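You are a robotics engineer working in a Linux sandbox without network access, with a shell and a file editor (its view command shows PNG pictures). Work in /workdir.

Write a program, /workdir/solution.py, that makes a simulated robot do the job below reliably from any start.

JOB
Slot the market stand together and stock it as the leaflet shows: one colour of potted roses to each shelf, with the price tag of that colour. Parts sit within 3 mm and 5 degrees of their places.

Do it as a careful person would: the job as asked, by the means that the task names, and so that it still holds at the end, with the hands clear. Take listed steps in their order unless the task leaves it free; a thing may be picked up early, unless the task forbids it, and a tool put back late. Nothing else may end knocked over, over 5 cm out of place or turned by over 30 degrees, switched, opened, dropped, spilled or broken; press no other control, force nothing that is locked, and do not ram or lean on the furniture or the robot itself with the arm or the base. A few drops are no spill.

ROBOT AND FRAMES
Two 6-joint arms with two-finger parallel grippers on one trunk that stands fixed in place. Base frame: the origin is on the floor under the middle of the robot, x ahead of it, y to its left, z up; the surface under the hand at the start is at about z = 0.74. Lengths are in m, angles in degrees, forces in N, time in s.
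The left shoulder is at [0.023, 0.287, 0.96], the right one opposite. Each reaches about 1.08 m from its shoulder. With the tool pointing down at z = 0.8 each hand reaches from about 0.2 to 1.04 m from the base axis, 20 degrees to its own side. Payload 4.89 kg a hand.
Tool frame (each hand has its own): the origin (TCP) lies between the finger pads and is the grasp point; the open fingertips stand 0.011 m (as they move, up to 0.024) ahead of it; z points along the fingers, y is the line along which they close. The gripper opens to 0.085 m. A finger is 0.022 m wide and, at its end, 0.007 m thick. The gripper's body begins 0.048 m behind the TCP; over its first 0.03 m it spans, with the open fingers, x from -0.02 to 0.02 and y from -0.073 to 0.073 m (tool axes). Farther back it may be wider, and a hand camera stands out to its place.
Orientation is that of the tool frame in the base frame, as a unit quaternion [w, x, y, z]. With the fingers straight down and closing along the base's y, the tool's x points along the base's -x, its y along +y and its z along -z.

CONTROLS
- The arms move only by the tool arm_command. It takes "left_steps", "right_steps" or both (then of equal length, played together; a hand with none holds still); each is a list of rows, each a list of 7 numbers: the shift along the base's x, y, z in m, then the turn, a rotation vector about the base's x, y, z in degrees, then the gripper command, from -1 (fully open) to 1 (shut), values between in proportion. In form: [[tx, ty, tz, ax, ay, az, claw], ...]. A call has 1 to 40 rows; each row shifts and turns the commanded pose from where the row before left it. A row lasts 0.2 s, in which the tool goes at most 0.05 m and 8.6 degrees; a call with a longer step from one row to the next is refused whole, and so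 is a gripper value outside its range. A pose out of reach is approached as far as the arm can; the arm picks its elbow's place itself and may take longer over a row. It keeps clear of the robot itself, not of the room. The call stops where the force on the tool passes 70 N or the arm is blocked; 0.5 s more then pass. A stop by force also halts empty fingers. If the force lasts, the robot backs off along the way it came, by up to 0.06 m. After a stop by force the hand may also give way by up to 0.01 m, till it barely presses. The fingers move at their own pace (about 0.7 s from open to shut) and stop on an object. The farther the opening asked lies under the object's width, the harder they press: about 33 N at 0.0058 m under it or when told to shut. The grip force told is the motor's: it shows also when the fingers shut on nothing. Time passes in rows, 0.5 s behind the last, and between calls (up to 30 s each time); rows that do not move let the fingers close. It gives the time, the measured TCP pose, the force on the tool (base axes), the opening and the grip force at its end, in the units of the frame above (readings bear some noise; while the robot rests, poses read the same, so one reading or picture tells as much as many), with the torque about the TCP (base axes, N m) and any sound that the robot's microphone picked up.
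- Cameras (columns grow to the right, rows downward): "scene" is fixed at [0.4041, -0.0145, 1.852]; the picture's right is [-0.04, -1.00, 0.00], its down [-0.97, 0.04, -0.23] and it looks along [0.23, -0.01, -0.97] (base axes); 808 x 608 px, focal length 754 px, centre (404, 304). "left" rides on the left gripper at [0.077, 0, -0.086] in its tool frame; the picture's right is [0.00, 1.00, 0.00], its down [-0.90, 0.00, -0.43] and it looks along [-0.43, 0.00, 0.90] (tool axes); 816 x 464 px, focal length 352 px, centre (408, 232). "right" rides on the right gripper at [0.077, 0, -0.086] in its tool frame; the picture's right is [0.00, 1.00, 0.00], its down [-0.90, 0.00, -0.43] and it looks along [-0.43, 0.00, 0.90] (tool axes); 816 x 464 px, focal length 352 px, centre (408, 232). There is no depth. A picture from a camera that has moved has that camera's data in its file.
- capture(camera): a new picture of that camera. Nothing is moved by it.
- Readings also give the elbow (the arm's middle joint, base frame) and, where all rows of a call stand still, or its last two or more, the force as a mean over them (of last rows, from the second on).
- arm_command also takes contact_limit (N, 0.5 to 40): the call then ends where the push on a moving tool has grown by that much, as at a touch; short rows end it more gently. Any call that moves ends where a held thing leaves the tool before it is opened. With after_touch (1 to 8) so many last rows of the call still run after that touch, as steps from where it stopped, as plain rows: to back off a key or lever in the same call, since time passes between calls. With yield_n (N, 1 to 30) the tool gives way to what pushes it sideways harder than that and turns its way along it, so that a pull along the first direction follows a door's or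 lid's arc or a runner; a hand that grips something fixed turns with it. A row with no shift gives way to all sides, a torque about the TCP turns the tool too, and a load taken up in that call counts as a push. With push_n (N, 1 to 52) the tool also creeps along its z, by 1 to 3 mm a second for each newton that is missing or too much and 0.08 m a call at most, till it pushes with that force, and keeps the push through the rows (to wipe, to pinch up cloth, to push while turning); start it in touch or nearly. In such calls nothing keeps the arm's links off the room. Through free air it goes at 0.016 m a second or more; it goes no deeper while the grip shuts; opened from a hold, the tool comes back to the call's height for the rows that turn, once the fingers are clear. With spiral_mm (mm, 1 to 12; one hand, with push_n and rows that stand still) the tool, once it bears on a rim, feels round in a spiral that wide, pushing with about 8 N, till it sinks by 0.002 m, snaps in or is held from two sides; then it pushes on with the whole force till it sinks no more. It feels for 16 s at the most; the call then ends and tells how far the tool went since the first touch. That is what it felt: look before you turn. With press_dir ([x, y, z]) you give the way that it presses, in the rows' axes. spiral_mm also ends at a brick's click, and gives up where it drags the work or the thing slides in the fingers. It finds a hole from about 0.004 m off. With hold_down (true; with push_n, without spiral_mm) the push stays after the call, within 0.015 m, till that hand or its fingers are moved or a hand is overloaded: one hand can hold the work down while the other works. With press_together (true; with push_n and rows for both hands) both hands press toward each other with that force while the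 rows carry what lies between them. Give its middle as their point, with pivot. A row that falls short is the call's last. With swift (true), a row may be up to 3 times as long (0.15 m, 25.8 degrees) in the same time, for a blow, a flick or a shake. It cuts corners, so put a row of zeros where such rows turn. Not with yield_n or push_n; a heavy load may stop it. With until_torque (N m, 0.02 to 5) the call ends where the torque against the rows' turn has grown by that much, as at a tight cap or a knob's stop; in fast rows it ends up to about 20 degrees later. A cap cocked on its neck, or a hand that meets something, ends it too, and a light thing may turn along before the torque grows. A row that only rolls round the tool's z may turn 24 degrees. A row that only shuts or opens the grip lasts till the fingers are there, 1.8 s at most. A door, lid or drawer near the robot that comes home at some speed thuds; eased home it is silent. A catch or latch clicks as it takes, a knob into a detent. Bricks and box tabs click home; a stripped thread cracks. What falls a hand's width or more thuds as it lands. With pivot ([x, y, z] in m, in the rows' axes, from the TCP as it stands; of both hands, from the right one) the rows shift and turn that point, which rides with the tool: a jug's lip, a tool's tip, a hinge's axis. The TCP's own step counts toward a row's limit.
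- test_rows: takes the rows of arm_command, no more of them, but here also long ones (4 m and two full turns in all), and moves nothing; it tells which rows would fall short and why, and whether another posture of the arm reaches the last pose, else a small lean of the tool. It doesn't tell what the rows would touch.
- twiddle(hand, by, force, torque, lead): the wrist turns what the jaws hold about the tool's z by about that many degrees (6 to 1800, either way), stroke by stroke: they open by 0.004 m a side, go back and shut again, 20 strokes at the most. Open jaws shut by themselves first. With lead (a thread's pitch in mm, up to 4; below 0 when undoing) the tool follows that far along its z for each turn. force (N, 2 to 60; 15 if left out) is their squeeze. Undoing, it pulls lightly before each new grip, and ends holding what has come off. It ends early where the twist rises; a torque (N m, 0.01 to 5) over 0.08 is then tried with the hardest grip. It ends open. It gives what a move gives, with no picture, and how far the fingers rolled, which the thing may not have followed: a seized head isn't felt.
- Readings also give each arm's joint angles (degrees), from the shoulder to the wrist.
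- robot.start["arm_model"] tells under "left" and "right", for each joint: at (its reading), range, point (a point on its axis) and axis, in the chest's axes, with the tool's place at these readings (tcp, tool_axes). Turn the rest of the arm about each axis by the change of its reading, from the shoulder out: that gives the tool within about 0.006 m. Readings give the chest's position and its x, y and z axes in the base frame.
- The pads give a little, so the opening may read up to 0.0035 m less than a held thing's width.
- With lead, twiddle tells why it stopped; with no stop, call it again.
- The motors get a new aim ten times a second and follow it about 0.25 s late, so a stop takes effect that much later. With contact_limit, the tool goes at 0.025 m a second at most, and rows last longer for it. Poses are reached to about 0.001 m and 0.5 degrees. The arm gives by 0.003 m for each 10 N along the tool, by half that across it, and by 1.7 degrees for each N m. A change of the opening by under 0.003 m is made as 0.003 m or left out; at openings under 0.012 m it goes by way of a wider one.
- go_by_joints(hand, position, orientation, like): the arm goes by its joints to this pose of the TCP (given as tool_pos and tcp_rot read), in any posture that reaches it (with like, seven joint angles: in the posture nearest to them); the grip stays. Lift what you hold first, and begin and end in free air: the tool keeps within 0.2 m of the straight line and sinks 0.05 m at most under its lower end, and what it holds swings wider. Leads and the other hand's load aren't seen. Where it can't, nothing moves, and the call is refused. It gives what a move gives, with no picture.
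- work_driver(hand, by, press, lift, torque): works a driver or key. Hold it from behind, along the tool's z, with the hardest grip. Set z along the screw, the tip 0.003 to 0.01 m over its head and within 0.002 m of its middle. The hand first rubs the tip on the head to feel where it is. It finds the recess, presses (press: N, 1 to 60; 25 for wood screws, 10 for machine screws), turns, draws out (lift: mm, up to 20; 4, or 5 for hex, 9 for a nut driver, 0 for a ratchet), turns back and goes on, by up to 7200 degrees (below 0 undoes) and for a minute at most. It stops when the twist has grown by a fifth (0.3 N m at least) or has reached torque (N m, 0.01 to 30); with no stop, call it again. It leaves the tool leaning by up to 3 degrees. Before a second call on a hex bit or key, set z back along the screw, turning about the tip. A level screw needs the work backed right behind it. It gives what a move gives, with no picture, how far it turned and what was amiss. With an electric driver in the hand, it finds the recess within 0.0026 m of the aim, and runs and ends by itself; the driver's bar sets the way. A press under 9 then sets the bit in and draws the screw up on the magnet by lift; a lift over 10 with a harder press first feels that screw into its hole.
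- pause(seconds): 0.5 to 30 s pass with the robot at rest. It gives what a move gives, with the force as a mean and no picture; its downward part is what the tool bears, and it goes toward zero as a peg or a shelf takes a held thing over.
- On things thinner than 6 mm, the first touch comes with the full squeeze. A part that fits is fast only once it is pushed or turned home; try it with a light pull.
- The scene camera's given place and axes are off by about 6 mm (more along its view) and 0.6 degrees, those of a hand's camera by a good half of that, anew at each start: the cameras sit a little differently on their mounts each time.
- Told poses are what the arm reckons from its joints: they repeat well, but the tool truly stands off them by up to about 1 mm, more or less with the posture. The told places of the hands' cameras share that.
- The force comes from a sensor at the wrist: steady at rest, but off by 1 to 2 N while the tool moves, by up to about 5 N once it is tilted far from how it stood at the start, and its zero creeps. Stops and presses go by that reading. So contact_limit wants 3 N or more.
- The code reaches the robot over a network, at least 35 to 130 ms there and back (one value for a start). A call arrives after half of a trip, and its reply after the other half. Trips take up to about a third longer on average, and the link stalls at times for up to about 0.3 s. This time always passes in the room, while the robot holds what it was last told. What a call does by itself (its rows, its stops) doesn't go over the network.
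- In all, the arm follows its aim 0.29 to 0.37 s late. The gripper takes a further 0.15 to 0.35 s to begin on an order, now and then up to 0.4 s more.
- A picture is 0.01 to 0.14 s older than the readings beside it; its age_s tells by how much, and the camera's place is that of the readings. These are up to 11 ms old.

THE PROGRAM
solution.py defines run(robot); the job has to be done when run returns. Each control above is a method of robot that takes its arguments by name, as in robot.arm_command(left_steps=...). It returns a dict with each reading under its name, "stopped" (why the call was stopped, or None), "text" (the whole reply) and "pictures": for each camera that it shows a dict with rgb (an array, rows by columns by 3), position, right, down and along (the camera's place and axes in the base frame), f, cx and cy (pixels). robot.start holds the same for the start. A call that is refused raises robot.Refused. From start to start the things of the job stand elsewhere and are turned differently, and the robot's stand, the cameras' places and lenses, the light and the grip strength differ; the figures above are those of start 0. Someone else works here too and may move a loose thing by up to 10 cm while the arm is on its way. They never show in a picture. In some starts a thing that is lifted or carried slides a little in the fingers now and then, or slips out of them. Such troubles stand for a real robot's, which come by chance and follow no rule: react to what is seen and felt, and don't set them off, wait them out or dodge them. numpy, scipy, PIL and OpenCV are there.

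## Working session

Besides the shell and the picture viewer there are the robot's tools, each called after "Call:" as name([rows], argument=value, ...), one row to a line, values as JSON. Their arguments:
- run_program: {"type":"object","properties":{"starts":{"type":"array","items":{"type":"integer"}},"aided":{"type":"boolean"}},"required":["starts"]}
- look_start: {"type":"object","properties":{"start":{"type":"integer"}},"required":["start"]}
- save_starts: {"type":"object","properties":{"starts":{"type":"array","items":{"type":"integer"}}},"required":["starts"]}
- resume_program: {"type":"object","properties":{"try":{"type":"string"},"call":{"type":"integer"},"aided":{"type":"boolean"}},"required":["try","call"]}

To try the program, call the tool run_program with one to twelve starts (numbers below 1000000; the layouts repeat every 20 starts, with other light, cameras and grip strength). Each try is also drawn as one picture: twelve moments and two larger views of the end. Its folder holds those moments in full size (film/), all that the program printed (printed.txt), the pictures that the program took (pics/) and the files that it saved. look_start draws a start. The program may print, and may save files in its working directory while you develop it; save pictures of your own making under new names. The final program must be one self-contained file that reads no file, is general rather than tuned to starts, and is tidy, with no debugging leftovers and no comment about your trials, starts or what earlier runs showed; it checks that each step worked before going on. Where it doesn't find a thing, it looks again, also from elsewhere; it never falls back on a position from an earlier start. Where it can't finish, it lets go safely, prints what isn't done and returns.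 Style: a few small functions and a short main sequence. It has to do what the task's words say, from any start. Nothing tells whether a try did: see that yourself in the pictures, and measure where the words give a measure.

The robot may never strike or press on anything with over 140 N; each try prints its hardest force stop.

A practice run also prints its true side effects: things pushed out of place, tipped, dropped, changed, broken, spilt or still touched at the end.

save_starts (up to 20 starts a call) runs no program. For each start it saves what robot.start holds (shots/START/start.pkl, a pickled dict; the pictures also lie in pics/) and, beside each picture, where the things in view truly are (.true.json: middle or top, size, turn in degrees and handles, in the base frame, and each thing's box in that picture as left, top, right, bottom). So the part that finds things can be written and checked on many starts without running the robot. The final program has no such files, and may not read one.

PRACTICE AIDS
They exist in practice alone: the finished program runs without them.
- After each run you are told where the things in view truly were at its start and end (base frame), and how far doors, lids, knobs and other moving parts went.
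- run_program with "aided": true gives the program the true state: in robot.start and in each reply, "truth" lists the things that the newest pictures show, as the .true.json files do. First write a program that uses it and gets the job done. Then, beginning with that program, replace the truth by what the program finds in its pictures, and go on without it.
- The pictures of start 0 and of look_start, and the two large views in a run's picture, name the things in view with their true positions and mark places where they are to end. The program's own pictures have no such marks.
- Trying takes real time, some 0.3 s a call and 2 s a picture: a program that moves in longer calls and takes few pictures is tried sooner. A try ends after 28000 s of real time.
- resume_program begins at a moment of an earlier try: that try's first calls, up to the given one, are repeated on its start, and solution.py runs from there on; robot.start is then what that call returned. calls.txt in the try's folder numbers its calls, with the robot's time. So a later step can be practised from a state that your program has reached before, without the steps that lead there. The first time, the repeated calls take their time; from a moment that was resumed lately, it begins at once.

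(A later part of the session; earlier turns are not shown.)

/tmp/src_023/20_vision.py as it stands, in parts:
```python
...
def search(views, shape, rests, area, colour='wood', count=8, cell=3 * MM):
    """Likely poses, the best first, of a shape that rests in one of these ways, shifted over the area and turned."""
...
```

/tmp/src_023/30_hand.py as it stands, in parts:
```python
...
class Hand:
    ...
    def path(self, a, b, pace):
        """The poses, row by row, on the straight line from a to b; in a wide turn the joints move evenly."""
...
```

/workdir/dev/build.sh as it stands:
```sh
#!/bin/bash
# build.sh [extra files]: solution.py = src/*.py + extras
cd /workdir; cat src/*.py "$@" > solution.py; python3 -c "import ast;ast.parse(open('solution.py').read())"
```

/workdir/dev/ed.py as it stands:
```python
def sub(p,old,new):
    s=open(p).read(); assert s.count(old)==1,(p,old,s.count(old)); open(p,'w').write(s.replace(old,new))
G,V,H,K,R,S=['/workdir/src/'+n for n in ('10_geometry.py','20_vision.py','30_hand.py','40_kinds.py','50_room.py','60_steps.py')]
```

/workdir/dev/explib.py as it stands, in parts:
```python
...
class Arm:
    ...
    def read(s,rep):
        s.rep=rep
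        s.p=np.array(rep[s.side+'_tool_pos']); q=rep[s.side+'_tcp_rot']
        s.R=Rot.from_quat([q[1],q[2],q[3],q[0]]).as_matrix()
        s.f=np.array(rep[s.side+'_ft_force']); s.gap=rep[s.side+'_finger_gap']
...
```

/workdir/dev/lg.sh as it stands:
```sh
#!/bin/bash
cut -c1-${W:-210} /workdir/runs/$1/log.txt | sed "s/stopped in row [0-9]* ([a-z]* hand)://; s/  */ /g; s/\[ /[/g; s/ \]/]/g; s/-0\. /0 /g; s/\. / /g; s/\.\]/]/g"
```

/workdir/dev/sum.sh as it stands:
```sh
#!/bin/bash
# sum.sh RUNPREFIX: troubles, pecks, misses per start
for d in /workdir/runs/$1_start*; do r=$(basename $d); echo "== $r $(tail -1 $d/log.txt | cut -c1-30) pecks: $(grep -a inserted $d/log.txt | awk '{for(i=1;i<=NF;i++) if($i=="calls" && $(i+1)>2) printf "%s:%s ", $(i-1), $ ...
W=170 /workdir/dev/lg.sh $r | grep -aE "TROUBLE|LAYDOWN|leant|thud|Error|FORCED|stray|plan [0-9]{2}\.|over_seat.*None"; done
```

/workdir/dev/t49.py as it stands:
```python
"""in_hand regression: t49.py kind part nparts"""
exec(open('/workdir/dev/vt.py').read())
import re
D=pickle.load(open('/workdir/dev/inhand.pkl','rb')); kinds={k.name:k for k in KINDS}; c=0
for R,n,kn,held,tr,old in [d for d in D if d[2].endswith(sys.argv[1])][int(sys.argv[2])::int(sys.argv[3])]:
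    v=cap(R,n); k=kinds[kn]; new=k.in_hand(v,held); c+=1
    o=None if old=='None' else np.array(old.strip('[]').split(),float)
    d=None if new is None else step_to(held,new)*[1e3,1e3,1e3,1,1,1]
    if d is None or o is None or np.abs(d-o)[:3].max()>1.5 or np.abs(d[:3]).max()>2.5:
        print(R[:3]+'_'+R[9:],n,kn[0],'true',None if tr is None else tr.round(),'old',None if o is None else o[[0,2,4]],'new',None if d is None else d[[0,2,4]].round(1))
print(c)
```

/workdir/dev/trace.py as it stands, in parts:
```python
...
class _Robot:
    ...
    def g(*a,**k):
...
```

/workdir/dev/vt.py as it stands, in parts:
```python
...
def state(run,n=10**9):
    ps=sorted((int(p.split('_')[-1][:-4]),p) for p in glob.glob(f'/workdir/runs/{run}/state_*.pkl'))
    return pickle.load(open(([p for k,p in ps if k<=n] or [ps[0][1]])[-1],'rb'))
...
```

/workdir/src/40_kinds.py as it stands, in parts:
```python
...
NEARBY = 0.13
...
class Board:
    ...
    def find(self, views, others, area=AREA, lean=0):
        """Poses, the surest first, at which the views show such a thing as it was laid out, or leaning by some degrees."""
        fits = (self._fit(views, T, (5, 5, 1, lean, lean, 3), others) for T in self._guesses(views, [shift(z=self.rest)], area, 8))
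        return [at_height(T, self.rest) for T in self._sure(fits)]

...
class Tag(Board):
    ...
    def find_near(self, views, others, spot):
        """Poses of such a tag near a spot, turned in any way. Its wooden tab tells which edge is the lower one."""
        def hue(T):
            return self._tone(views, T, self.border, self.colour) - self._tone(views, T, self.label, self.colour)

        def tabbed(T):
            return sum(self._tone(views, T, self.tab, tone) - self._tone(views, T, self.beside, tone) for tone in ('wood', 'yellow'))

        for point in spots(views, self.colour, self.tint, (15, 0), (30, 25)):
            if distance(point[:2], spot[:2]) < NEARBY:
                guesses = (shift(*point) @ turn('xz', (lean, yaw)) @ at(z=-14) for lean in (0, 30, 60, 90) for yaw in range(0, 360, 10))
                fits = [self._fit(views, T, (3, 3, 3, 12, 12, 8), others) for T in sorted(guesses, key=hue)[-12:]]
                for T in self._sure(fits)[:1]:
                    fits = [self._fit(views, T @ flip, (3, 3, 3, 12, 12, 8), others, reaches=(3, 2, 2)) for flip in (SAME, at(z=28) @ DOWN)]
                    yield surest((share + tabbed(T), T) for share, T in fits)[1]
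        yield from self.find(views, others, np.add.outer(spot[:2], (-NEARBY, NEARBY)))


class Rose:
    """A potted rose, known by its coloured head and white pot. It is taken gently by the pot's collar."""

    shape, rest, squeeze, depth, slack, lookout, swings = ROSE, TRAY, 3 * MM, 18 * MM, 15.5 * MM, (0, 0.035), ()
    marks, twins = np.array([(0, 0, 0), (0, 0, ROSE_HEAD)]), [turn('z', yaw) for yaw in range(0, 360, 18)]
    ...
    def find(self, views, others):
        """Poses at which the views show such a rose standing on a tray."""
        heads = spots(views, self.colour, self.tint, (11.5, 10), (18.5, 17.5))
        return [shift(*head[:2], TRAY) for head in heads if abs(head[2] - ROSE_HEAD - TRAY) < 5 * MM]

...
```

View /workdir/dev/v.png

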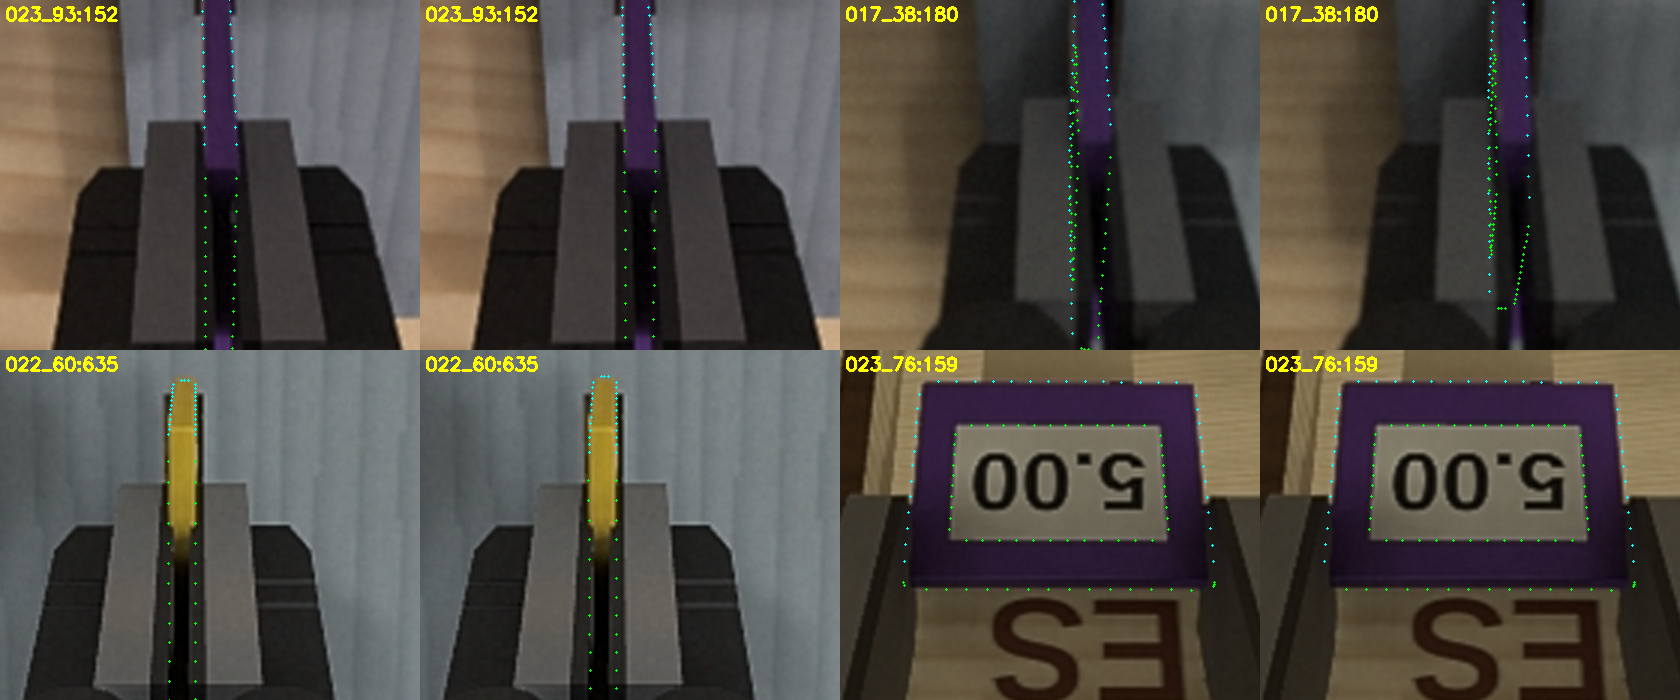

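```bash
cd /workdir; cat > /tmp/e5.py <<'E'
exec(open('/workdir/dev/ed.py').read())
sub(K,'''        yield from self.find(views, others, np.add.outer(spot[:2], (-NEARBY, NEARBY)))

''','''        yield from self.find(views, others, np.add.outer(spot[:2], (-NEARBY, NEARBY)))

    def in_hand(self, view, held):
        """As for any board; but held by its faces, a tag shows too little, nor does it swing."""
        return held if abs(held[1, 1]) > 0.9 else super().in_hand(view, held)

''')
E
python3 /tmp/e5.py; cat > dev/t50.py <<'E'
"""insertions: first contact, entry offset in the stand's frame"""
exec(open('/workdir/dev/vt.py').read())
import re
for d in sorted(glob.glob(f'/workdir/runs/{sys.argv[1]}_start*')):
    R=os.path.basename(d); st=state(R)['stand']; out=[]; lay=False; es=[]
    for l in open(d+'/log.txt',errors='ignore'):
        if '=====' in l: name=l.split('===== ')[1].split(' [')[0].strip()
        if 'LAYDOWN' in l: lay=True
        if ' plan ' in l and 'grasp' in l: lay=False; g=np.array(re.search(r'grasp \[([^\]]*)\]',l)[1].split(),float)
        if 'capture' not in l and ' stand 1' in l: es=[]
        m=re.search(r' e \[([^\]]*)\]',l)
        if m: es.append(np.array(m[1].split(),float)[:3]@st[:3,:3])
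        if ('inserted' in l or 'does not go in' in l) and not lay and name.endswith(sys.argv[2]):
            low=[e for e in es if e[2]<float(sys.argv[3])]
            out.append('%s t%d n%d %s%s'%(name[0],g[1],len(low),'' if 'inserted' in l else 'FAIL ',' '.join('(%.1f %.1f %.1f)'%tuple(e) for e in (low[:1]+low[1:][-1:]))))
    print(R[9:],' | '.join(out))
E
python3 dev/t50.py 023 tag 12
```

```text
41 p t-10 n1 (-0.4 0.7 6.1) | r t-5 n5 (-0.1 -0.3 10.3) (0.6 1.2 2.5) | y t0 n5 (-0.2 -0.5 10.1) (0.2 0.8 3.5)
51 p t0 n1 (-0.0 0.5 4.0) | r t0 n1 (0.2 0.5 3.8) | y t0 n1 (0.1 -0.1 3.5)
66 p t0 n1 (0.3 0.6 3.9) | r t0 n4 (0.2 -0.3 8.5) (0.0 1.2 4.6) | y t0 n17 FAIL (0.7 0.0 9.0) (1.7 1.6 8.7) | y t0 n1 (-0.1 -0.3 4.6)
76 p t-10 n6 (0.1 0.0 9.9) (-1.1 -0.9 3.3) | r t0 n1 (-0.3 0.2 3.8) | y t0 n1 (0.3 0.1 4.4)
82 p t-5 n1 (-0.0 0.1 2.8) | r t0 n1 (0.3 -0.1 4.3) | y t0 n1 (-0.2 0.7 5.2)
84 p t0 n1 (0.3 -0.2 3.7) | r t0 n1 (-0.5 0.0 3.8) | y t0 n8 (-0.2 -0.4 9.1) (-0.8 -0.5 3.5)
85 p t0 n1 (0.2 0.2 3.4) | r t0 n1 (-0.0 0.4 3.6) | y t0 n7 (0.2 0.0 9.6) (0.0 -0.6 4.2)
93 p t0 n1 (-0.4 0.2 3.9) | r t0 n1 (0.1 -0.4 3.9) | y t0 n1 (0.1 0.2 4.1)
94 p t0 n1 (0.3 0.1 3.3) | r t0 n3 (-0.1 0.4 9.1) (0.0 0.1 4.0) | y t0 n1 (-0.2 0.2 3.6)
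95 p t-5 n1 (-0.2 -0.1 -1.1) | p t0 n1 (0.3 -0.2 3.7) | r t0 n1 (-0.3 0.2 4.1) | y t0 n1 (-0.0 0.3 4.4)
97 p t0 n1 (-0.1 0.0 3.5) | r t0 n3 (0.3 0.5 9.3) (-0.6 0.0 3.8) | y t0 n1 (0.2 -0.0 4.0)
98 p t0 n1 (-0.2 -0.5 4.3) | r t0 n1 (0.2 0.4 4.7) | y t0 n1 (0.6 -0.0 4.0)
```

```bash
cd /workdir; dev/build.sh dev/trace.py; rm -rf /tmp/src_025; cp -r src /tmp/src_025; (python3 dev/t49.py shelf 0 4 & python3 dev/t49.py sign 0 2; wait) | cut -c1-120
```

```text
020_51 215 s true None old [2.3 1.3 2.7] new [-1.  -0.1  0. ]
022_66 152 s true None old [6.6 2.6 4.1] new [6.6 2.7 3.9]
25
016_22 109 s true [-0. -1.  5.] old [0.2 2.6 0.3] new [0.1 4.3 0.2]
017_10 97 s true [1. 0. 5.] old [-0.1  3.9 -0.2] new [ 0.8  4.2 -0.2]
023_51 158 s true [ 1. -0.  3.] old [0.  2.3 2.3] new [0.6 3.  2.4]
40
```

Call:
run_program(starts=[100,103,107,108,109,110,112,119,101,111,113,118], aided=true)

```text
start 100: the program ran to its end; ended at 589 s after 302 calls; force stops 0; side effects: none; picture: runs/025_start100/film.png
truly, at the start (base frame, m): stand foot middle [0.692, -0.016, 0.749], turned -77.0 degrees; stepped side middle [0.682, -0.396, 0.837], turned -90.0 degrees; stepped side middle [0.681, -0.441, 0.837], turned -90.0 degrees; stand shelf middle [0.658, 0.406, 0.773], turned 5.0 degrees; potted rose middle [0.637, -0.282, 0.782], turned -90.0 degrees; potted rose middle [0.569, -0.22, 0.782], turned -90.0 degrees; potted rose middle [0.695, -0.359, 0.782], turned -25.0 degrees; price tag middle [0.786, -0.288, 0.767], turned -90.0 degrees; stand shelf middle [0.664, 0.334, 0.773], turned 5.0 degrees; potted rose middle [0.569, -0.344, 0.782], turned -90.0 degrees; potted rose middle [0.823, -0.432, 0.782], turned -74.0 degrees; potted rose middle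 [0.705, -0.283, 0.782], turned -90.0 degrees; price tag middle [0.786, -0.35, 0.767], turned -90.0 degrees; stand shelf middle [0.67, 0.261, 0.773], turned 5.0 degrees; potted rose middle [0.637, -0.22, 0.782], turned -90.0 degrees; potted rose middle [0.54, -0.273, 0.782], turned 35.0 degrees
truly, at the end (base frame, m): stand foot middle [0.692, -0.016, 0.749], turned -77.0 degrees; stepped side middle [0.668, 0.091, 0.837], turned -77.0 degrees; stepped side middle [0.718, -0.123, 0.837], turned -77.0 degrees; stand shelf middle [0.632, -0.031, 0.787], turned -77.0 degrees; potted rose middle [0.614, 0.042, 0.796], turned -93.0 degrees; potted rose middle [0.627, -0.01, 0.796], turned -93.0 degrees; potted rose middle [0.639, -0.061, 0.796], turned -30.0 degrees; price tag middle [0.649, -0.106, 0.799], turned -77.0 degrees; stand shelf middle [0.728, -0.008, 0.859], turned -77.0 degrees; potted rose middle [0.663, 0.053, 0.832], turned -94.0 degrees; potted rose middle [0.675, 0.002, 0.832], turned -79.0 degrees; potted rose middle [0.687, -0.05, 0.832], turned -93.0 degrees; price tag middle [0.697, -0.095, 0.835], turned -77.0 degrees; stand shelf middle [0.68, -0.019, 0.823], turned -77.0 degrees; potted rose middle [0.711, 0.065, 0.868], turned -77.0 degrees; potted rose middle [0.736, -0.038, 0.868], turned 27.0 degrees

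start 103: the program ran to its end; ended at 624 s after 324 calls; force stops 0; side effects: none; picture: runs/025_start103/film.png
truly, at the start (base frame, m): stand foot middle [0.759, -0.069, 0.749], turned -82.0 degrees; stepped side middle [0.732, -0.446, 0.837], turned -83.0 degrees; stepped side middle [0.737, -0.491, 0.837], turned -83.0 degrees; stand shelf middle [0.721, 0.326, 0.773], turned 2.0 degrees; potted rose middle [0.674, -0.339, 0.782], turned -83.0 degrees; potted rose middle [0.599, -0.286, 0.782], turned -83.0 degrees; potted rose middle [0.699, -0.283, 0.782], turned -1.0 degrees; price tag middle [0.823, -0.327, 0.767], turned -83.0 degrees; stand shelf middle [0.724, 0.253, 0.773], turned 2.0 degrees; potted rose middle [0.58, -0.421, 0.782], turned 166.0 degrees; potted rose middle [0.588, -0.482, 0.782], turned 98.0 degrees; potted rose middle [0.742, -0.332, 0.782], turned -83.0 degrees; price tag middle [0.83, -0.389, 0.767], turned -83.0 degrees; stand shelf middle [0.727, 0.18, 0.773], turned 2.0 degrees; potted rose middle [0.752, -0.265, 0.782], turned 73.0 degrees; potted rose middle [0.576, -0.349, 0.782], turned -161.0 degrees
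truly, at the end (base frame, m): stand foot middle [0.758, -0.069, 0.749], turned -82.0 degrees; stepped side middle [0.743, 0.039, 0.837], turned -82.0 degrees; stepped side middle [0.775, -0.178, 0.837], turned -82.0 degrees; stand shelf middle [0.795, -0.064, 0.859], turned -82.0 degrees; potted rose middle [0.686, -0.006, 0.796], turned -72.0 degrees; potted rose middle [0.701, -0.111, 0.796], turned -72.0 degrees; potted rose middle [0.693, -0.058, 0.796], turned -9.0 degrees; price tag middle [0.708, -0.156, 0.799], turned -82.0 degrees; stand shelf middle [0.696, -0.079, 0.787], turned -82.0 degrees; potted rose middle [0.743, -0.05, 0.832], turned 177.0 degrees; potted rose middle [0.736, 0.001, 0.832], turned 109.0 degrees; potted rose middle [0.751, -0.103, 0.832], turned -71.0 degrees; price tag middle [0.757, -0.149, 0.835], turned -81.0 degrees; stand shelf middle [0.746, -0.071, 0.823], turned -82.0 degrees; potted rose middle [0.785, 0.009, 0.868], turned 43.0 degrees; potted rose middle [0.8, -0.096, 0.868], turned -154.0 degrees

start 107: the program ran to its end; ended at 573 s after 293 calls; force stops 0; side effects: none; picture: runs/025_start107/film.png
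truly, at the start (base frame, m): stand foot middle [0.649, -0.011, 0.749], turned -84.0 degrees; stepped side middle [0.668, -0.388, 0.837], turned -89.0 degrees; stepped side middle [0.669, -0.433, 0.837], turned -89.0 degrees; stand shelf middle [0.641, 0.388, 0.773], turned -4.0 degrees; potted rose middle [0.615, -0.306, 0.782], turned -14.0 degrees; potted rose middle [0.543, -0.23, 0.782], turned 1.0 degrees; potted rose middle [0.803, -0.441, 0.782], turned -7.0 degrees; price tag middle [0.77, -0.278, 0.767], turned -89.0 degrees; stand shelf middle [0.636, 0.316, 0.773], turned -4.0 degrees; potted rose middle [0.694, -0.342, 0.782], turned 173.0 degrees; potted rose middle [0.687, -0.213, 0.782], turned -89.0 degrees; potted rose middle [0.671, -0.28, 0.782], turned 94.0 degrees; price tag middle [0.771, -0.34, 0.767], turned -89.0 degrees; stand shelf middle [0.63, 0.243, 0.773], turned -4.0 degrees; potted rose middle [0.619, -0.214, 0.782], turned -89.0 degrees; potted rose middle [0.553, -0.278, 0.782], turned -89.0 degrees
truly, at the end (base frame, m): stand foot middle [0.649, -0.011, 0.749], turned -84.0 degrees; stepped side middle [0.663, -0.12, 0.837], turned -84.0 degrees; stepped side middle [0.638, 0.099, 0.837], turned -84.0 degrees; stand shelf middle [0.588, -0.018, 0.787], turned -84.0 degrees; potted rose middle [0.585, 0.003, 0.796], turned -5.0 degrees; potted rose middle [0.591, -0.05, 0.796], turned 7.0 degrees; potted rose middle [0.58, 0.056, 0.796], turned -4.0 degrees; price tag middle [0.596, -0.096, 0.799], turned -84.0 degrees; stand shelf middle [0.638, -0.013, 0.823], turned -84.0 degrees; potted rose middle [0.629, 0.06, 0.832], turned 176.0 degrees; potted rose middle [0.642, -0.045, 0.832], turned -82.0 degrees; potted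 rose middle [0.635, 0.009, 0.832], turned 102.0 degrees; price tag middle [0.646, -0.09, 0.835], turned -83.0 degrees; stand shelf middle [0.687, -0.007, 0.859], turned -84.0 degrees; potted rose middle [0.69, -0.039, 0.868], turned -82.0 degrees; potted rose middle [0.679, 0.066, 0.868], turned -49.0 degrees

start 108: the program ran to its end; ended at 747 s after 376 calls; force stops 0; side effects: none; picture: runs/025_start108/film.png
truly, at the start (base frame, m): stand foot middle [0.706, 0.061, 0.749], turned 180.0 degrees; stepped side middle [0.675, -0.335, 0.837], turned -90.0 degrees; stepped side middle [0.675, -0.38, 0.837], turned -90.0 degrees; stand shelf middle [0.674, 0.448, 0.773], turned 1.0 degrees; potted rose middle [0.63, -0.222, 0.782], turned -90.0 degrees; potted rose middle [0.542, -0.147, 0.782], turned -125.0 degrees; potted rose middle [0.799, -0.363, 0.782], turned -88.0 degrees; price tag middle [0.779, -0.228, 0.767], turned -90.0 degrees; stand shelf middle [0.675, 0.375, 0.773], turned 1.0 degrees; potted rose middle [0.577, -0.301, 0.782], turned -87.0 degrees; potted rose middle [0.698, -0.16, 0.782], turned -90.0 degrees; potted rose middle [0.698, -0.222, 0.782], turned -90.0 degrees; price tag middle [0.779, -0.29, 0.767], turned -90.0 degrees; stand shelf middle [0.676, 0.302, 0.773], turned 1.0 degrees; potted rose middle [0.611, -0.163, 0.782], turned 2.0 degrees; potted rose middle [0.536, -0.23, 0.782], turned 58.0 degrees
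truly, at the end (base frame, m): stand foot middle [0.706, 0.061, 0.749], turned 180.0 degrees; stepped side middle [0.596, 0.062, 0.837], turned 0.0 degrees; stepped side middle [0.816, 0.061, 0.837], turned 0.0 degrees; stand shelf middle [0.706, 0.099, 0.859], turned 0.0 degrees; potted rose middle [0.633, -0.002, 0.796], turned -91.0 degrees; potted rose middle [0.686, -0.002, 0.796], turned -123.0 degrees; potted rose middle [0.739, -0.002, 0.796], turned -87.0 degrees; price tag middle [0.784, -0.002, 0.799], turned 0.0 degrees; stand shelf middle [0.706, 0.049, 0.823], turned 0.0 degrees; potted rose middle [0.633, 0.049, 0.832], turned -86.0 degrees; potted rose middle [0.738, 0.048, 0.832], turned -78.0 degrees; potted rose middle [0.685, 0.048, 0.832], turned -90.0 degrees; price tag middle [0.785, 0.048, 0.835], turned 0.0 degrees; stand shelf middle [0.706, -0.001, 0.787], turned 0.0 degrees; potted rose middle [0.738, 0.099, 0.868], turned 4.0 degrees; potted rose middle [0.686, 0.1, 0.868], turned 56.0 degrees
not done: purple rose

start 109: the program ran to its end; ended at 635 s after 302 calls; force stops 0; side effects: none; picture: runs/025_start109/film.png
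truly, at the start (base frame, m): stand foot middle [0.733, -0.066, 0.749], turned -85.0 degrees; stepped side middle [0.676, -0.445, 0.837], turned -90.0 degrees; stepped side middle [0.676, -0.49, 0.837], turned -90.0 degrees; stand shelf middle [0.657, 0.325, 0.773], turned 3.0 degrees; potted rose middle [0.631, -0.332, 0.782], turned -90.0 degrees; potted rose middle [0.55, -0.287, 0.782], turned -71.0 degrees; potted rose middle [0.699, -0.394, 0.782], turned -90.0 degrees; price tag middle [0.78, -0.337, 0.767], turned -90.0 degrees; stand shelf middle [0.661, 0.252, 0.773], turned 3.0 degrees; potted rose middle [0.57, -0.352, 0.782], turned -92.0 degrees; potted rose middle [0.701, -0.256, 0.782], turned -11.0 degrees; potted rose middle [0.699, -0.332, 0.782], turned -90.0 degrees; price tag middle [0.78, -0.399, 0.767], turned -90.0 degrees; stand shelf middle [0.665, 0.179, 0.773], turned 3.0 degrees; potted rose middle [0.631, -0.27, 0.782], turned -90.0 degrees; potted rose middle [0.535, -0.489, 0.782], turned 138.0 degrees
truly, at the end (base frame, m): stand foot middle [0.733, -0.066, 0.749], turned -85.0 degrees; stepped side middle [0.725, 0.044, 0.837], turned -85.0 degrees; stepped side middle [0.744, -0.176, 0.837], turned -85.0 degrees; stand shelf middle [0.772, -0.063, 0.859], turned -85.0 degrees; potted rose middle [0.675, -0.103, 0.796], turned -86.0 degrees; potted rose middle [0.67, -0.051, 0.796], turned -67.0 degrees; potted rose middle [0.666, 0.002, 0.796], turned -85.0 degrees; price tag middle [0.679, -0.149, 0.799], turned -85.0 degrees; stand shelf middle [0.722, -0.067, 0.823], turned -85.0 degrees; potted rose middle [0.72, -0.046, 0.832], turned -88.0 degrees; potted rose middle [0.716, 0.007, 0.832], turned -26.0 degrees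; potted rose middle [0.725, -0.099, 0.832], turned -85.0 degrees; price tag middle [0.728, -0.144, 0.835], turned -85.0 degrees; stand shelf middle [0.672, -0.071, 0.787], turned -85.0 degrees; potted rose middle [0.775, -0.094, 0.868], turned -85.0 degrees; potted rose middle [0.765, 0.011, 0.868], turned 143.0 degrees

start 110: the program ran to its end; ended at 579 s after 281 calls; force stops 0; side effects: none; picture: runs/025_start110/film.png
truly, at the start (base frame, m): stand foot middle [0.691, 0.082, 0.749], turned -88.0 degrees; stepped side middle [0.708, -0.3, 0.837], turned -83.0 degrees; stepped side middle [0.713, -0.345, 0.837], turned -83.0 degrees; stand shelf middle [0.677, 0.483, 0.773], turned -4.0 degrees; potted rose middle [0.66, -0.234, 0.782], turned 54.0 degrees; potted rose middle [0.551, -0.194, 0.782], turned -118.0 degrees; potted rose middle [0.739, -0.224, 0.782], turned -63.0 degrees; price tag middle [0.799, -0.181, 0.767], turned -83.0 degrees; stand shelf middle [0.673, 0.41, 0.773], turned -4.0 degrees; potted rose middle [0.59, -0.263, 0.782], turned -83.0 degrees; potted rose middle [0.718, -0.172, 0.782], turned -65.0 degrees; potted rose middle [0.567, -0.338, 0.782], turned 114.0 degrees; price tag middle [0.806, -0.242, 0.767], turned -83.0 degrees; stand shelf middle [0.668, 0.337, 0.773], turned -4.0 degrees; potted rose middle [0.56, -0.131, 0.782], turned -59.0 degrees; potted rose middle [0.602, -0.182, 0.782], turned 8.0 degrees
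truly, at the end (base frame, m): stand foot middle [0.692, 0.082, 0.749], turned -89.0 degrees; stepped side middle [0.696, -0.029, 0.837], turned -89.0 degrees; stepped side middle [0.69, 0.192, 0.837], turned -88.0 degrees; stand shelf middle [0.63, 0.08, 0.787], turned -89.0 degrees; potted rose middle [0.629, 0.101, 0.796], turned 58.0 degrees; potted rose middle [0.628, 0.154, 0.796], turned -118.0 degrees; potted rose middle [0.631, 0.048, 0.796], turned -60.0 degrees; price tag middle [0.632, 0.002, 0.799], turned -89.0 degrees; stand shelf middle [0.68, 0.081, 0.823], turned -89.0 degrees; potted rose middle [0.679, 0.101, 0.832], turned -79.0 degrees; potted rose middle [0.678, 0.154, 0.832], turned -47.0 degrees; potted rose middle [0.68, 0.049, 0.832], turned 117.0 degrees; price tag middle [0.682, 0.003, 0.835], turned -89.0 degrees; stand shelf middle [0.73, 0.082, 0.859], turned -89.0 degrees; potted rose middle [0.729, 0.103, 0.868], turned -55.0 degrees; potted rose middle [0.727, 0.156, 0.868], turned 13.0 degrees

start 112: the program ran to its end; ended at 588 s after 283 calls; force stops 0; side effects: none; picture: runs/025_start112/film.png
truly, at the start (base frame, m): stand foot middle [0.792, -0.042, 0.749], turned -91.0 degrees; stepped side middle [0.774, -0.437, 0.837], turned -92.0 degrees; stepped side middle [0.773, -0.482, 0.837], turned -92.0 degrees; stand shelf middle [0.774, 0.35, 0.773], turned -6.0 degrees; potted rose middle [0.796, -0.286, 0.782], turned 155.0 degrees; potted rose middle [0.704, -0.374, 0.782], turned 145.0 degrees; potted rose middle [0.64, -0.458, 0.782], turned -85.0 degrees; price tag middle [0.881, -0.332, 0.767], turned -92.0 degrees; stand shelf middle [0.767, 0.278, 0.773], turned -6.0 degrees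; potted rose middle [0.632, -0.388, 0.782], turned 132.0 degrees; potted rose middle [0.848, -0.257, 0.782], turned -85.0 degrees; potted rose middle [0.813, -0.354, 0.782], turned -18.0 degrees; price tag middle [0.879, -0.394, 0.767], turned -92.0 degrees; stand shelf middle [0.76, 0.205, 0.773], turned -6.0 degrees; potted rose middle [0.734, -0.261, 0.782], turned -92.0 degrees; potted rose middle [0.629, -0.31, 0.782], turned -22.0 degrees
truly, at the end (base frame, m): stand foot middle [0.792, -0.042, 0.749], turned -91.0 degrees; stepped side middle [0.792, -0.152, 0.837], turned -91.0 degrees; stepped side middle [0.795, 0.068, 0.837], turned -91.0 degrees; stand shelf middle [0.78, -0.042, 0.823], turned -91.0 degrees; potted rose middle [0.731, -0.073, 0.796], turned 147.0 degrees; potted rose middle [0.732, 0.032, 0.796], turned 146.0 degrees; potted rose middle [0.731, -0.021, 0.796], turned -84.0 degrees; price tag middle [0.729, -0.119, 0.799], turned -91.0 degrees; stand shelf middle [0.73, -0.041, 0.787], turned -91.0 degrees; potted rose middle [0.781, -0.021, 0.832], turned 130.0 degrees; potted rose middle [0.78, -0.074, 0.832], turned -84.0 degrees; potted rose middle [0.781, 0.032, 0.832], turned -16.0 degrees; price tag middle [0.779, -0.12, 0.835], turned -91.0 degrees; stand shelf middle [0.831, -0.043, 0.859], turned -91.0 degrees; potted rose middle [0.831, -0.075, 0.868], turned -93.0 degrees; potted rose middle [0.831, -0.021, 0.868], turned -22.0 degrees

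start 119: the program ran to its end; ended at 691 s after 328 calls; force stops 0; side effects: none; picture: runs/025_start119/film.png
truly, at the start (base frame, m): stand foot middle [0.628, 0.03, 0.749], turned -90.0 degrees; stepped side middle [0.579, -0.352, 0.837], turned -86.0 degrees; stepped side middle [0.582, -0.397, 0.837], turned -86.0 degrees; stand shelf middle [0.556, 0.425, 0.773], turned 8.0 degrees; potted rose middle [0.638, -0.163, 0.782], turned -173.0 degrees; potted rose middle [0.453, -0.173, 0.782], turned -2.0 degrees; potted rose middle [0.549, -0.312, 0.782], turned 145.0 degrees; price tag middle [0.676, -0.238, 0.767], turned -86.0 degrees; stand shelf middle [0.567, 0.353, 0.773], turned 8.0 degrees; potted rose middle [0.546, -0.241, 0.782], turned 6.0 degrees; potted rose middle [0.537, -0.165, 0.782], turned -78.0 degrees; potted rose middle [0.609, -0.249, 0.782], turned 104.0 degrees; price tag middle [0.68, -0.3, 0.767], turned -86.0 degrees; stand shelf middle [0.577, 0.28, 0.773], turned 8.0 degrees; potted rose middle [0.435, -0.393, 0.782], turned 21.0 degrees; potted rose middle [0.45, -0.301, 0.782], turned -27.0 degrees
truly, at the end (base frame, m): stand foot middle [0.628, 0.03, 0.749], turned -90.0 degrees; stepped side middle [0.629, 0.14, 0.837], turned -90.0 degrees; stepped side middle [0.629, -0.08, 0.837], turned -90.0 degrees; stand shelf middle [0.616, 0.03, 0.823], turned -90.0 degrees; potted rose middle [0.567, 0.104, 0.796], turned -123.0 degrees; potted rose middle [0.566, -0.002, 0.796], turned -3.0 degrees; potted rose middle [0.566, 0.051, 0.796], turned 146.0 degrees; price tag middle [0.566, -0.048, 0.799], turned -90.0 degrees; stand shelf middle [0.666, 0.03, 0.859], turned -90.0 degrees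; potted rose middle [0.616, 0.051, 0.832], turned 8.0 degrees; potted rose middle [0.616, -0.001, 0.832], turned -79.0 degrees; potted rose middle [0.616, 0.104, 0.832], turned 101.0 degrees; price tag middle [0.616, -0.048, 0.835], turned -90.0 degrees; stand shelf middle [0.566, 0.03, 0.787], turned -90.0 degrees; potted rose middle [0.666, 0.051, 0.868], turned 21.0 degrees; potted rose middle [0.665, -0.002, 0.868], turned -28.0 degrees
purple rose: it is not where it was

start 101: the program ran to its end; ended at 604 s after 304 calls; force stops 0; side effects: none; picture: runs/025_start101/film.png
truly, at the start (base frame, m): stand foot middle [0.746, 0.061, 0.749], turned -172.0 degrees; stepped side middle [0.767, -0.358, 0.837], turned -86.0 degrees; stepped side middle [0.77, -0.402, 0.837], turned -86.0 degrees; stand shelf middle [0.725, 0.435, 0.773], turned 2.0 degrees; potted rose middle [0.714, -0.248, 0.782], turned -86.0 degrees; potted rose middle [0.773, -0.305, 0.782], turned -63.0 degrees; potted rose middle [0.897, -0.397, 0.782], turned 49.0 degrees; price tag middle [0.863, -0.242, 0.767], turned -86.0 degrees; stand shelf middle [0.728, 0.362, 0.773], turned 2.0 degrees; potted rose middle [0.71, -0.197, 0.782], turned -18.0 degrees; potted rose middle [0.763, -0.188, 0.782], turned -169.0 degrees; potted rose middle [0.63, -0.375, 0.782], turned 70.0 degrees; price tag middle [0.867, -0.304, 0.767], turned -86.0 degrees; stand shelf middle [0.731, 0.289, 0.773], turned 2.0 degrees; potted rose middle [0.652, -0.177, 0.782], turned -55.0 degrees; potted rose middle [0.617, -0.254, 0.782], turned -118.0 degrees
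truly, at the end (base frame, m): stand foot middle [0.746, 0.061, 0.749], turned -172.0 degrees; stepped side middle [0.854, 0.077, 0.837], turned 8.0 degrees; stepped side middle [0.637, 0.046, 0.837], turned 8.0 degrees; stand shelf middle [0.74, 0.098, 0.859], turned 8.0 degrees; potted rose middle [0.787, 0.004, 0.796], turned -76.0 degrees; potted rose middle [0.734, -0.003, 0.796], turned -53.0 degrees; potted rose middle [0.682, -0.011, 0.796], turned 58.0 degrees; price tag middle [0.832, 0.01, 0.799], turned 8.0 degrees; stand shelf middle [0.755, -0.001, 0.787], turned 8.0 degrees; potted rose middle [0.674, 0.039, 0.832], turned -9.0 degrees; potted rose middle [0.727, 0.046, 0.832], turned -125.0 degrees; potted rose middle [0.779, 0.053, 0.832], turned 80.0 degrees; price tag middle [0.825, 0.059, 0.835], turned 8.0 degrees; stand shelf middle [0.747, 0.048, 0.823], turned 8.0 degrees; potted rose middle [0.72, 0.096, 0.868], turned -70.0 degrees; potted rose middle [0.772, 0.102, 0.868], turned -115.0 degrees

start 111: the program ran to its end; ended at 627 s after 310 calls; force stops 0; side effects: none; picture: runs/025_start111/film.png
truly, at the start (base frame, m): stand foot middle [0.767, -0.121, 0.749], turned -92.0 degrees; stepped side middle [0.76, -0.49, 0.837], turned -88.0 degrees; stepped side middle [0.761, -0.535, 0.837], turned -88.0 degrees; stand shelf middle [0.712, 0.307, 0.773], turned 5.0 degrees; potted rose middle [0.697, -0.368, 0.782], turned 56.0 degrees; potted rose middle [0.642, -0.319, 0.782], turned -88.0 degrees; potted rose middle [0.619, -0.522, 0.782], turned -50.0 degrees; price tag middle [0.861, -0.38, 0.767], turned -88.0 degrees; stand shelf middle [0.718, 0.235, 0.773], turned 5.0 degrees; potted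 rose middle [0.793, -0.392, 0.782], turned -143.0 degrees; potted rose middle [0.778, -0.315, 0.782], turned -88.0 degrees; potted rose middle [0.566, -0.335, 0.756], turned 95.0 degrees; price tag middle [0.863, -0.442, 0.767], turned -88.0 degrees; stand shelf middle [0.724, 0.162, 0.773], turned 5.0 degrees; potted rose middle [0.71, -0.317, 0.782], turned -88.0 degrees; potted rose middle [0.632, -0.396, 0.782], turned 6.0 degrees
truly, at the end (base frame, m): stand foot middle [0.767, -0.121, 0.749], turned -92.0 degrees; stepped side middle [0.766, -0.231, 0.837], turned -92.0 degrees; stepped side middle [0.772, -0.011, 0.837], turned -92.0 degrees; stand shelf middle [0.806, -0.122, 0.859], turned -92.0 degrees; potted rose middle [0.705, -0.152, 0.796], turned 55.0 degrees; potted rose middle [0.708, -0.046, 0.796], turned -90.0 degrees; potted rose middle [0.707, -0.099, 0.796], turned -55.0 degrees; price tag middle [0.704, -0.197, 0.799], turned -92.0 degrees; stand shelf middle [0.756, -0.12, 0.823], turned -92.0 degrees; potted rose middle [0.756, -0.152, 0.832], turned -147.0 degrees; potted rose middle [0.757, -0.1, 0.832], turned -35.0 degrees; potted rose middle [0.757, -0.047, 0.832], turned -137.0 degrees; price tag middle [0.754, -0.198, 0.835], turned -92.0 degrees; stand shelf middle [0.706, -0.119, 0.787], turned -92.0 degrees; potted rose middle [0.807, -0.048, 0.868], turned -125.0 degrees; potted rose middle [0.805, -0.154, 0.868], turned 9.0 degrees

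start 113: the program ran to its end; ended at 629 s after 320 calls; force stops 0; side effects: none; picture: runs/025_start113/film.png
truly, at the start (base frame, m): stand foot middle [0.715, -0.125, 0.749], turned -90.0 degrees; stepped side middle [0.689, -0.491, 0.837], turned -82.0 degrees; stepped side middle [0.696, -0.535, 0.837], turned -82.0 degrees; stand shelf middle [0.663, 0.275, 0.773], turned 6.0 degrees; potted rose middle [0.597, -0.67, 0.756], turned -172.0 degrees; potted rose middle [0.552, -0.334, 0.782], turned -82.0 degrees; potted rose middle [0.698, -0.453, 0.782], turned -162.0 degrees; price tag middle [0.776, -0.368, 0.767], turned -82.0 degrees; stand shelf middle [0.67, 0.203, 0.773], turned 6.0 degrees; potted rose middle [0.552, -0.505, 0.782], turned 166.0 degrees; potted rose middle [0.696, -0.384, 0.782], turned -5.0 degrees; potted rose middle [0.835, -0.494, 0.782], turned -34.0 degrees; price tag middle [0.785, -0.43, 0.767], turned -82.0 degrees; stand shelf middle [0.678, 0.13, 0.773], turned 6.0 degrees; potted rose middle [0.606, -0.347, 0.782], turned -160.0 degrees; potted rose middle [0.561, -0.395, 0.782], turned -82.0 degrees
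truly, at the end (base frame, m): stand foot middle [0.715, -0.125, 0.749], turned -90.0 degrees; stepped side middle [0.716, -0.235, 0.837], turned -90.0 degrees; stepped side middle [0.716, -0.015, 0.837], turned -90.0 degrees; stand shelf middle [0.753, -0.125, 0.859], turned -90.0 degrees; potted rose middle [0.653, -0.051, 0.796], turned 84.0 degrees; potted rose middle [0.653, -0.158, 0.796], turned -78.0 degrees; potted rose middle [0.654, -0.103, 0.796], turned -164.0 degrees; price tag middle [0.653, -0.203, 0.799], turned -90.0 degrees; stand shelf middle [0.653, -0.125, 0.787], turned -90.0 degrees; potted rose middle [0.704, -0.05, 0.832], turned 169.0 degrees; potted rose middle [0.703, -0.156, 0.832], turned -8.0 degrees; potted rose middle [0.703, -0.104, 0.832], turned -33.0 degrees; price tag middle [0.704, -0.203, 0.835], turned -90.0 degrees; stand shelf middle [0.704, -0.125, 0.823], turned -90.0 degrees; potted rose middle [0.754, -0.157, 0.868], turned -161.0 degrees; potted rose middle [0.754, -0.051, 0.868], turned -62.0 degrees

start 118: the program ran to its end; ended at 691 s after 336 calls; force stops 0; side effects: none; picture: runs/025_start118/film.png
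truly, at the start (base frame, m): stand foot middle [0.765, -0.125, 0.749], turned -90.0 degrees; stepped side middle [0.739, -0.475, 0.837], turned -91.0 degrees; stepped side middle [0.738, -0.52, 0.837], turned -91.0 degrees; stand shelf middle [0.732, 0.269, 0.773], turned -3.0 degrees; potted rose middle [0.707, -0.352, 0.782], turned -171.0 degrees; potted rose middle [0.594, -0.421, 0.782], turned -66.0 degrees; potted rose middle [0.763, -0.425, 0.782], turned -91.0 degrees; price tag middle [0.845, -0.37, 0.767], turned -91.0 degrees; stand shelf middle [0.729, 0.197, 0.773], turned -3.0 degrees; potted rose middle [0.764, -0.378, 0.782], turned 78.0 degrees; potted rose middle [0.784, -0.314, 0.782], turned -55.0 degrees; potted rose middle [0.7, -0.289, 0.782], turned 88.0 degrees; price tag middle [0.844, -0.432, 0.767], turned -91.0 degrees; stand shelf middle [0.725, 0.124, 0.773], turned -3.0 degrees; potted rose middle [0.923, -0.553, 0.756], turned 86.0 degrees; potted rose middle [0.629, -0.36, 0.782], turned -91.0 degrees
truly, at the end (base frame, m): stand foot middle [0.766, -0.125, 0.749], turned -90.0 degrees; stepped side middle [0.767, -0.235, 0.837], turned -90.0 degrees; stepped side middle [0.767, -0.015, 0.837], turned -90.0 degrees; stand shelf middle [0.754, -0.125, 0.823], turned -90.0 degrees; potted rose middle [0.704, -0.156, 0.796], turned -169.0 degrees; potted rose middle [0.705, -0.051, 0.796], turned -56.0 degrees; potted rose middle [0.704, -0.104, 0.796], turned -92.0 degrees; price tag middle [0.704, -0.203, 0.799], turned -90.0 degrees; stand shelf middle [0.804, -0.125, 0.859], turned -90.0 degrees; potted rose middle [0.754, -0.05, 0.832], turned 132.0 degrees; potted rose middle [0.754, -0.157, 0.832], turned -108.0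 degrees; potted rose middle [0.753, -0.103, 0.832], turned 34.0 degrees; price tag middle [0.754, -0.203, 0.835], turned -90.0 degrees; stand shelf middle [0.704, -0.125, 0.787], turned -90.0 degrees; potted rose middle [0.803, -0.051, 0.868], turned 156.0 degrees; potted rose middle [0.804, -0.157, 0.868], turned -91.0 degrees
yellow rose: it is not where it was
```

```bash
cd /workdir; dev/sum.sh 025 | grep -av stray | cut -c1-140; W=170 dev/lg.sh 025_start108 | awk -F'[][ ]' '$2>=318' | grep -av "capture\|stand 5" | cut -c1-150 | tail -60
```

```text
== 025_start100 [302 589] END pecks: shelf:3 shelf:4 tag:3 rose:4 tag:7 rose:4 tag:8 rose:3  maxmiss:  1.0 1.8
== 025_start101 [304 604] END pecks: side:3 shelf:4 sign:4 tag:5 tag:3 tag:8  maxmiss:  1.1 1.3
[205 419] TROUBLE in insert it has shifted in the fingers None
== 025_start103 [324 624] END pecks: shelf:3 rose:4 tag:4 rose:4 rose:3 tag:3 rose:4 tag:3  maxmiss:  1.4 1.4
[90 185] TROUBLE in insert it does not go in None
[136 284] TROUBLE in insert it does not go in None
== 025_start107 [293 573] END pecks: shelf:7 shelf:3 sign:4 tag:3 rose:3 tag:3 rose:3 tag:3  maxmiss:  1.0 1.3
== 025_start108 [376 747] END pecks: side:3 side:6 shelf:3 tag:5 rose:4 tag:3 tag:21 rose:3  maxmiss:  3.0 4.2
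[157 337] TROUBLE in insert it has shifted in the fingers None
[227 455] TROUBLE in insert it has shifted in the fingers None
== 025_start109 [302 635] END pecks: side:3 shelf:3 shelf:8 sign:4 tag:7 rose:3 tag:5 tag:3  maxmiss:  1.1 1.1
== 025_start110 [281 579] END pecks: shelf:4 shelf:3 rose:3 tag:3 tag:3 rose:4 rose:3 tag:3 rose:3  maxmiss:  1.3 1.4
== 025_start111 [310 627] END pecks: side:9 shelf:3 sign:4 tag:4 tag:4 rose:3 tag:3 tag:7 rose:3  maxmiss:  1.4 1.5
[144 305] plan 11.1 right at [859 -318 758 -88] grasp [0 -10 40 24 -24 88] tool [848 -318 798 1 -30 2]
[148 316] LAYDOWN [708 -492 758 2] tilt 0
== 025_start112 [283 588] END pecks: shelf:3 shelf:4 sign:3 tag:7 tag:3 tag:3 rose:4  maxmiss:  1.3 1.3
== 025_start113 [320 629] END pecks: shelf:5 sign:3 tag:3 tag:3 rose:3 tag:9 rose:4 rose:4 rose:4 tag:3 rose:3  maxmiss:  1.4 1.4
[148 314] plan 23.6 right at [767 -307 758 99] grasp [0 -10 40 24 -24 88] tool [757 -309 798 2 -30 9]
[152 324] LAYDOWN [744 -528 758 9] tilt 0
== 025_start118 [336 691] END pecks: side:7 side:4 shelf:3 shelf:3 shelf:4 tag:3 tag:3 rose:4 rose:4 rose:3 tag:8 rose:3 tag:3 rose:3  maxmi
[147 311] LAYDOWN [687 -520 758 -1] tilt 0
[183 404] LAYDOWN [704 -440 774 50] tilt 90
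[288 600] TROUBLE in pick it is not where it was [595 -421 782]
== 025_start119 [328 691] END pecks: side:4 shelf:3 shelf:3 sign:5 tag:3 rose:4 rose:3 tag:3 rose:3 rose:3 tag:3  maxmiss:  1.4 1.5
[143 309] TROUBLE in pick it is not where it was [702 -368 782]
[193 404] plan 12.4 right at [623 -362 774 173] grasp [0 -14 34 39 39 -84] tool [589 -359 788 -2 -40 -5]
[197 421] LAYDOWN [583 -374 758 -90] tilt 0
[318 607] confirm yellow rose [-1.2 0.4]
[319 611] r 15 CL5 [631 -221.9 792.6] F [1 0.5 0.2] gap 42.2 
[320 613] r 1 [631 -221.9 792.6] F [1 0.3 0.2] gap 31.5 
[322 616] stand 1 q0.77 [0.05 0.39 -0.02]
[323 619] r 9 CL5 e [-0.2 -0.5 22.2 0.2 0 0.2] F [0.1 0.6 -0.9] gap 31.5 
[324 621] r 8 CL4 e [0 -0.1 7.6 0.2 0 0.2] F [0.5 0.9 2.3] gap 31.5 
[324 621] inserted yellow rose calls 2 [0 -0.1 7.6 0.2 0 0.2] early 6.9
[325 623] r 1 [632.9 -1 813.3] F [0.3 0.2 -0.1] gap 42.6 
[328 626] stand 1 q0.78 [0.02 0.07 0.01]
[328 626] over_seat yellow rose [0.7 0.7 0 0 0 0] miss 1.0
[328 626] ===== review
[330 632] r 1 [659.5 61.4 996.3] F [0 0.1 -0.3] gap 85.1 
[339 645] over_seat purple rose [1.5 1.3 0 0 0 0] miss 2.0
[339 645] over_seat purple tag [0.5 0.2 2 1 0 0.2] miss 2.1
[339 645] over_seat purple rose [0.6 3 0 0 0 -0] miss 3.0
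[339 645] over_seat purple rose [0.9 0.6 0 0 0 -0] miss 1.1
[339 645] over_seat red rose [0.4 -0.8 0 0 0 -0] miss 0.9
[339 645] over_seat red tag [0.1 -0.4 2.2 -0.1 0.1 0.1] miss 2.2
[339 645] over_seat red rose [1.1 -0.3 0 0 0 -0] miss 1.1
[339 645] over_seat red rose [0.9 -0.4 0 0 0 0] miss 1.0
[339 645] over_seat yellow rose [1.1 -1 0 0 0 -0] miss 1.5
[339 645] over_seat yellow tag [0.1 -0.5 1.7 -0.1 0 0] miss 1.8
[339 645] over_seat yellow rose [1.6 -0.7 0 0 0 -0] miss 1.8
[339 645] over_seat yellow rose [1.6 -0.8 0 0 0 0] miss 1.8
[339 645] ===== purple rose [-21 38 86]
[341 659] stray purple rose [709 113 778]
[351 676] rescan 5 [709 113 778] 1s {'purple rose': [[684, 99, 848, 0]]} LACKS []
[351 676] plan 3.2 left at [684 99 848 0] grasp [0 0 40 0 0 90] tool [684 99 888 0 0 90]
[354 694] confirm purple rose [0 -1.3]
[355 698] l 15 CL5 [684.4 97.5 888] F [-0.6 -0.2 -0.2] gap 42.2 
[356 700] l 1 [684.4 97.5 888] F [-0.5 0.1 -0.3] gap 31.2 
[358 702] stand 1 q0.69 [-0.29 -0.1 0.01]
[359 705] l 9 CL5 e [0.3 0 21.4 0 -0.2 0.2] F [0 0.1 -0.3] gap 31.2 
[360 708] l 10 CL4 e [0.2 0.1 4.3 0 0 0.2] F [0 -0.3 0.9] gap 31.2 TOUCH
[360 708] inserted purple rose calls 2 [0.2 0.1 4.3 0 0 0.2] early 1.6
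[361 709] l 1 [685.6 99 888.3] F [-0.1 -0.2 0.3] gap 42.6 
[364 712] stand 1 q0.68 [0.04 0.12 0.01]
[364 712] over_seat purple rose [0 1.5 0 0 0 -0] miss 1.5
[364 712] ===== review
[375 733] over_seat purple rose [1.3 1.6 0 0 0 -0] miss 2.1
[375 733] over_seat purple tag [0.6 0.4 1.8 0.9 0.1 0.4] miss 2.0
[375 733] over_seat purple rose [1 0.5 0 0 0 0] miss 1.1
[375 733] over_seat red rose [0.5 -0.7 0 0 0 0] miss 0.9
[375 733] over_seat red tag [0.3 -0.4 2 -0.1 0 0.2] miss 2.1
[375 733] over_seat red rose [1.1 -0.4 0 0 0 -0] miss 1.2
[375 733] over_seat red rose [0.7 -0.3 0 0 0 -0] miss 0.8
[375 733] over_seat yellow rose [1.2 -0.9 0 0 0 -0] miss 1.4
[375 733] over_seat yellow tag [0.3 -0.5 1.4 -0.1 -0.1 0] miss 1.5
[375 733] over_seat yellow rose [0.9 -0.5 0 0 0 -0] miss 1.0
[375 733] over_seat yellow rose [1.5 -0.9 0 0 0 -0] miss 1.7
[375 733] over_seat purple rose [1.3 4 0 0 0 0] miss 4.2
[376 747] END
```

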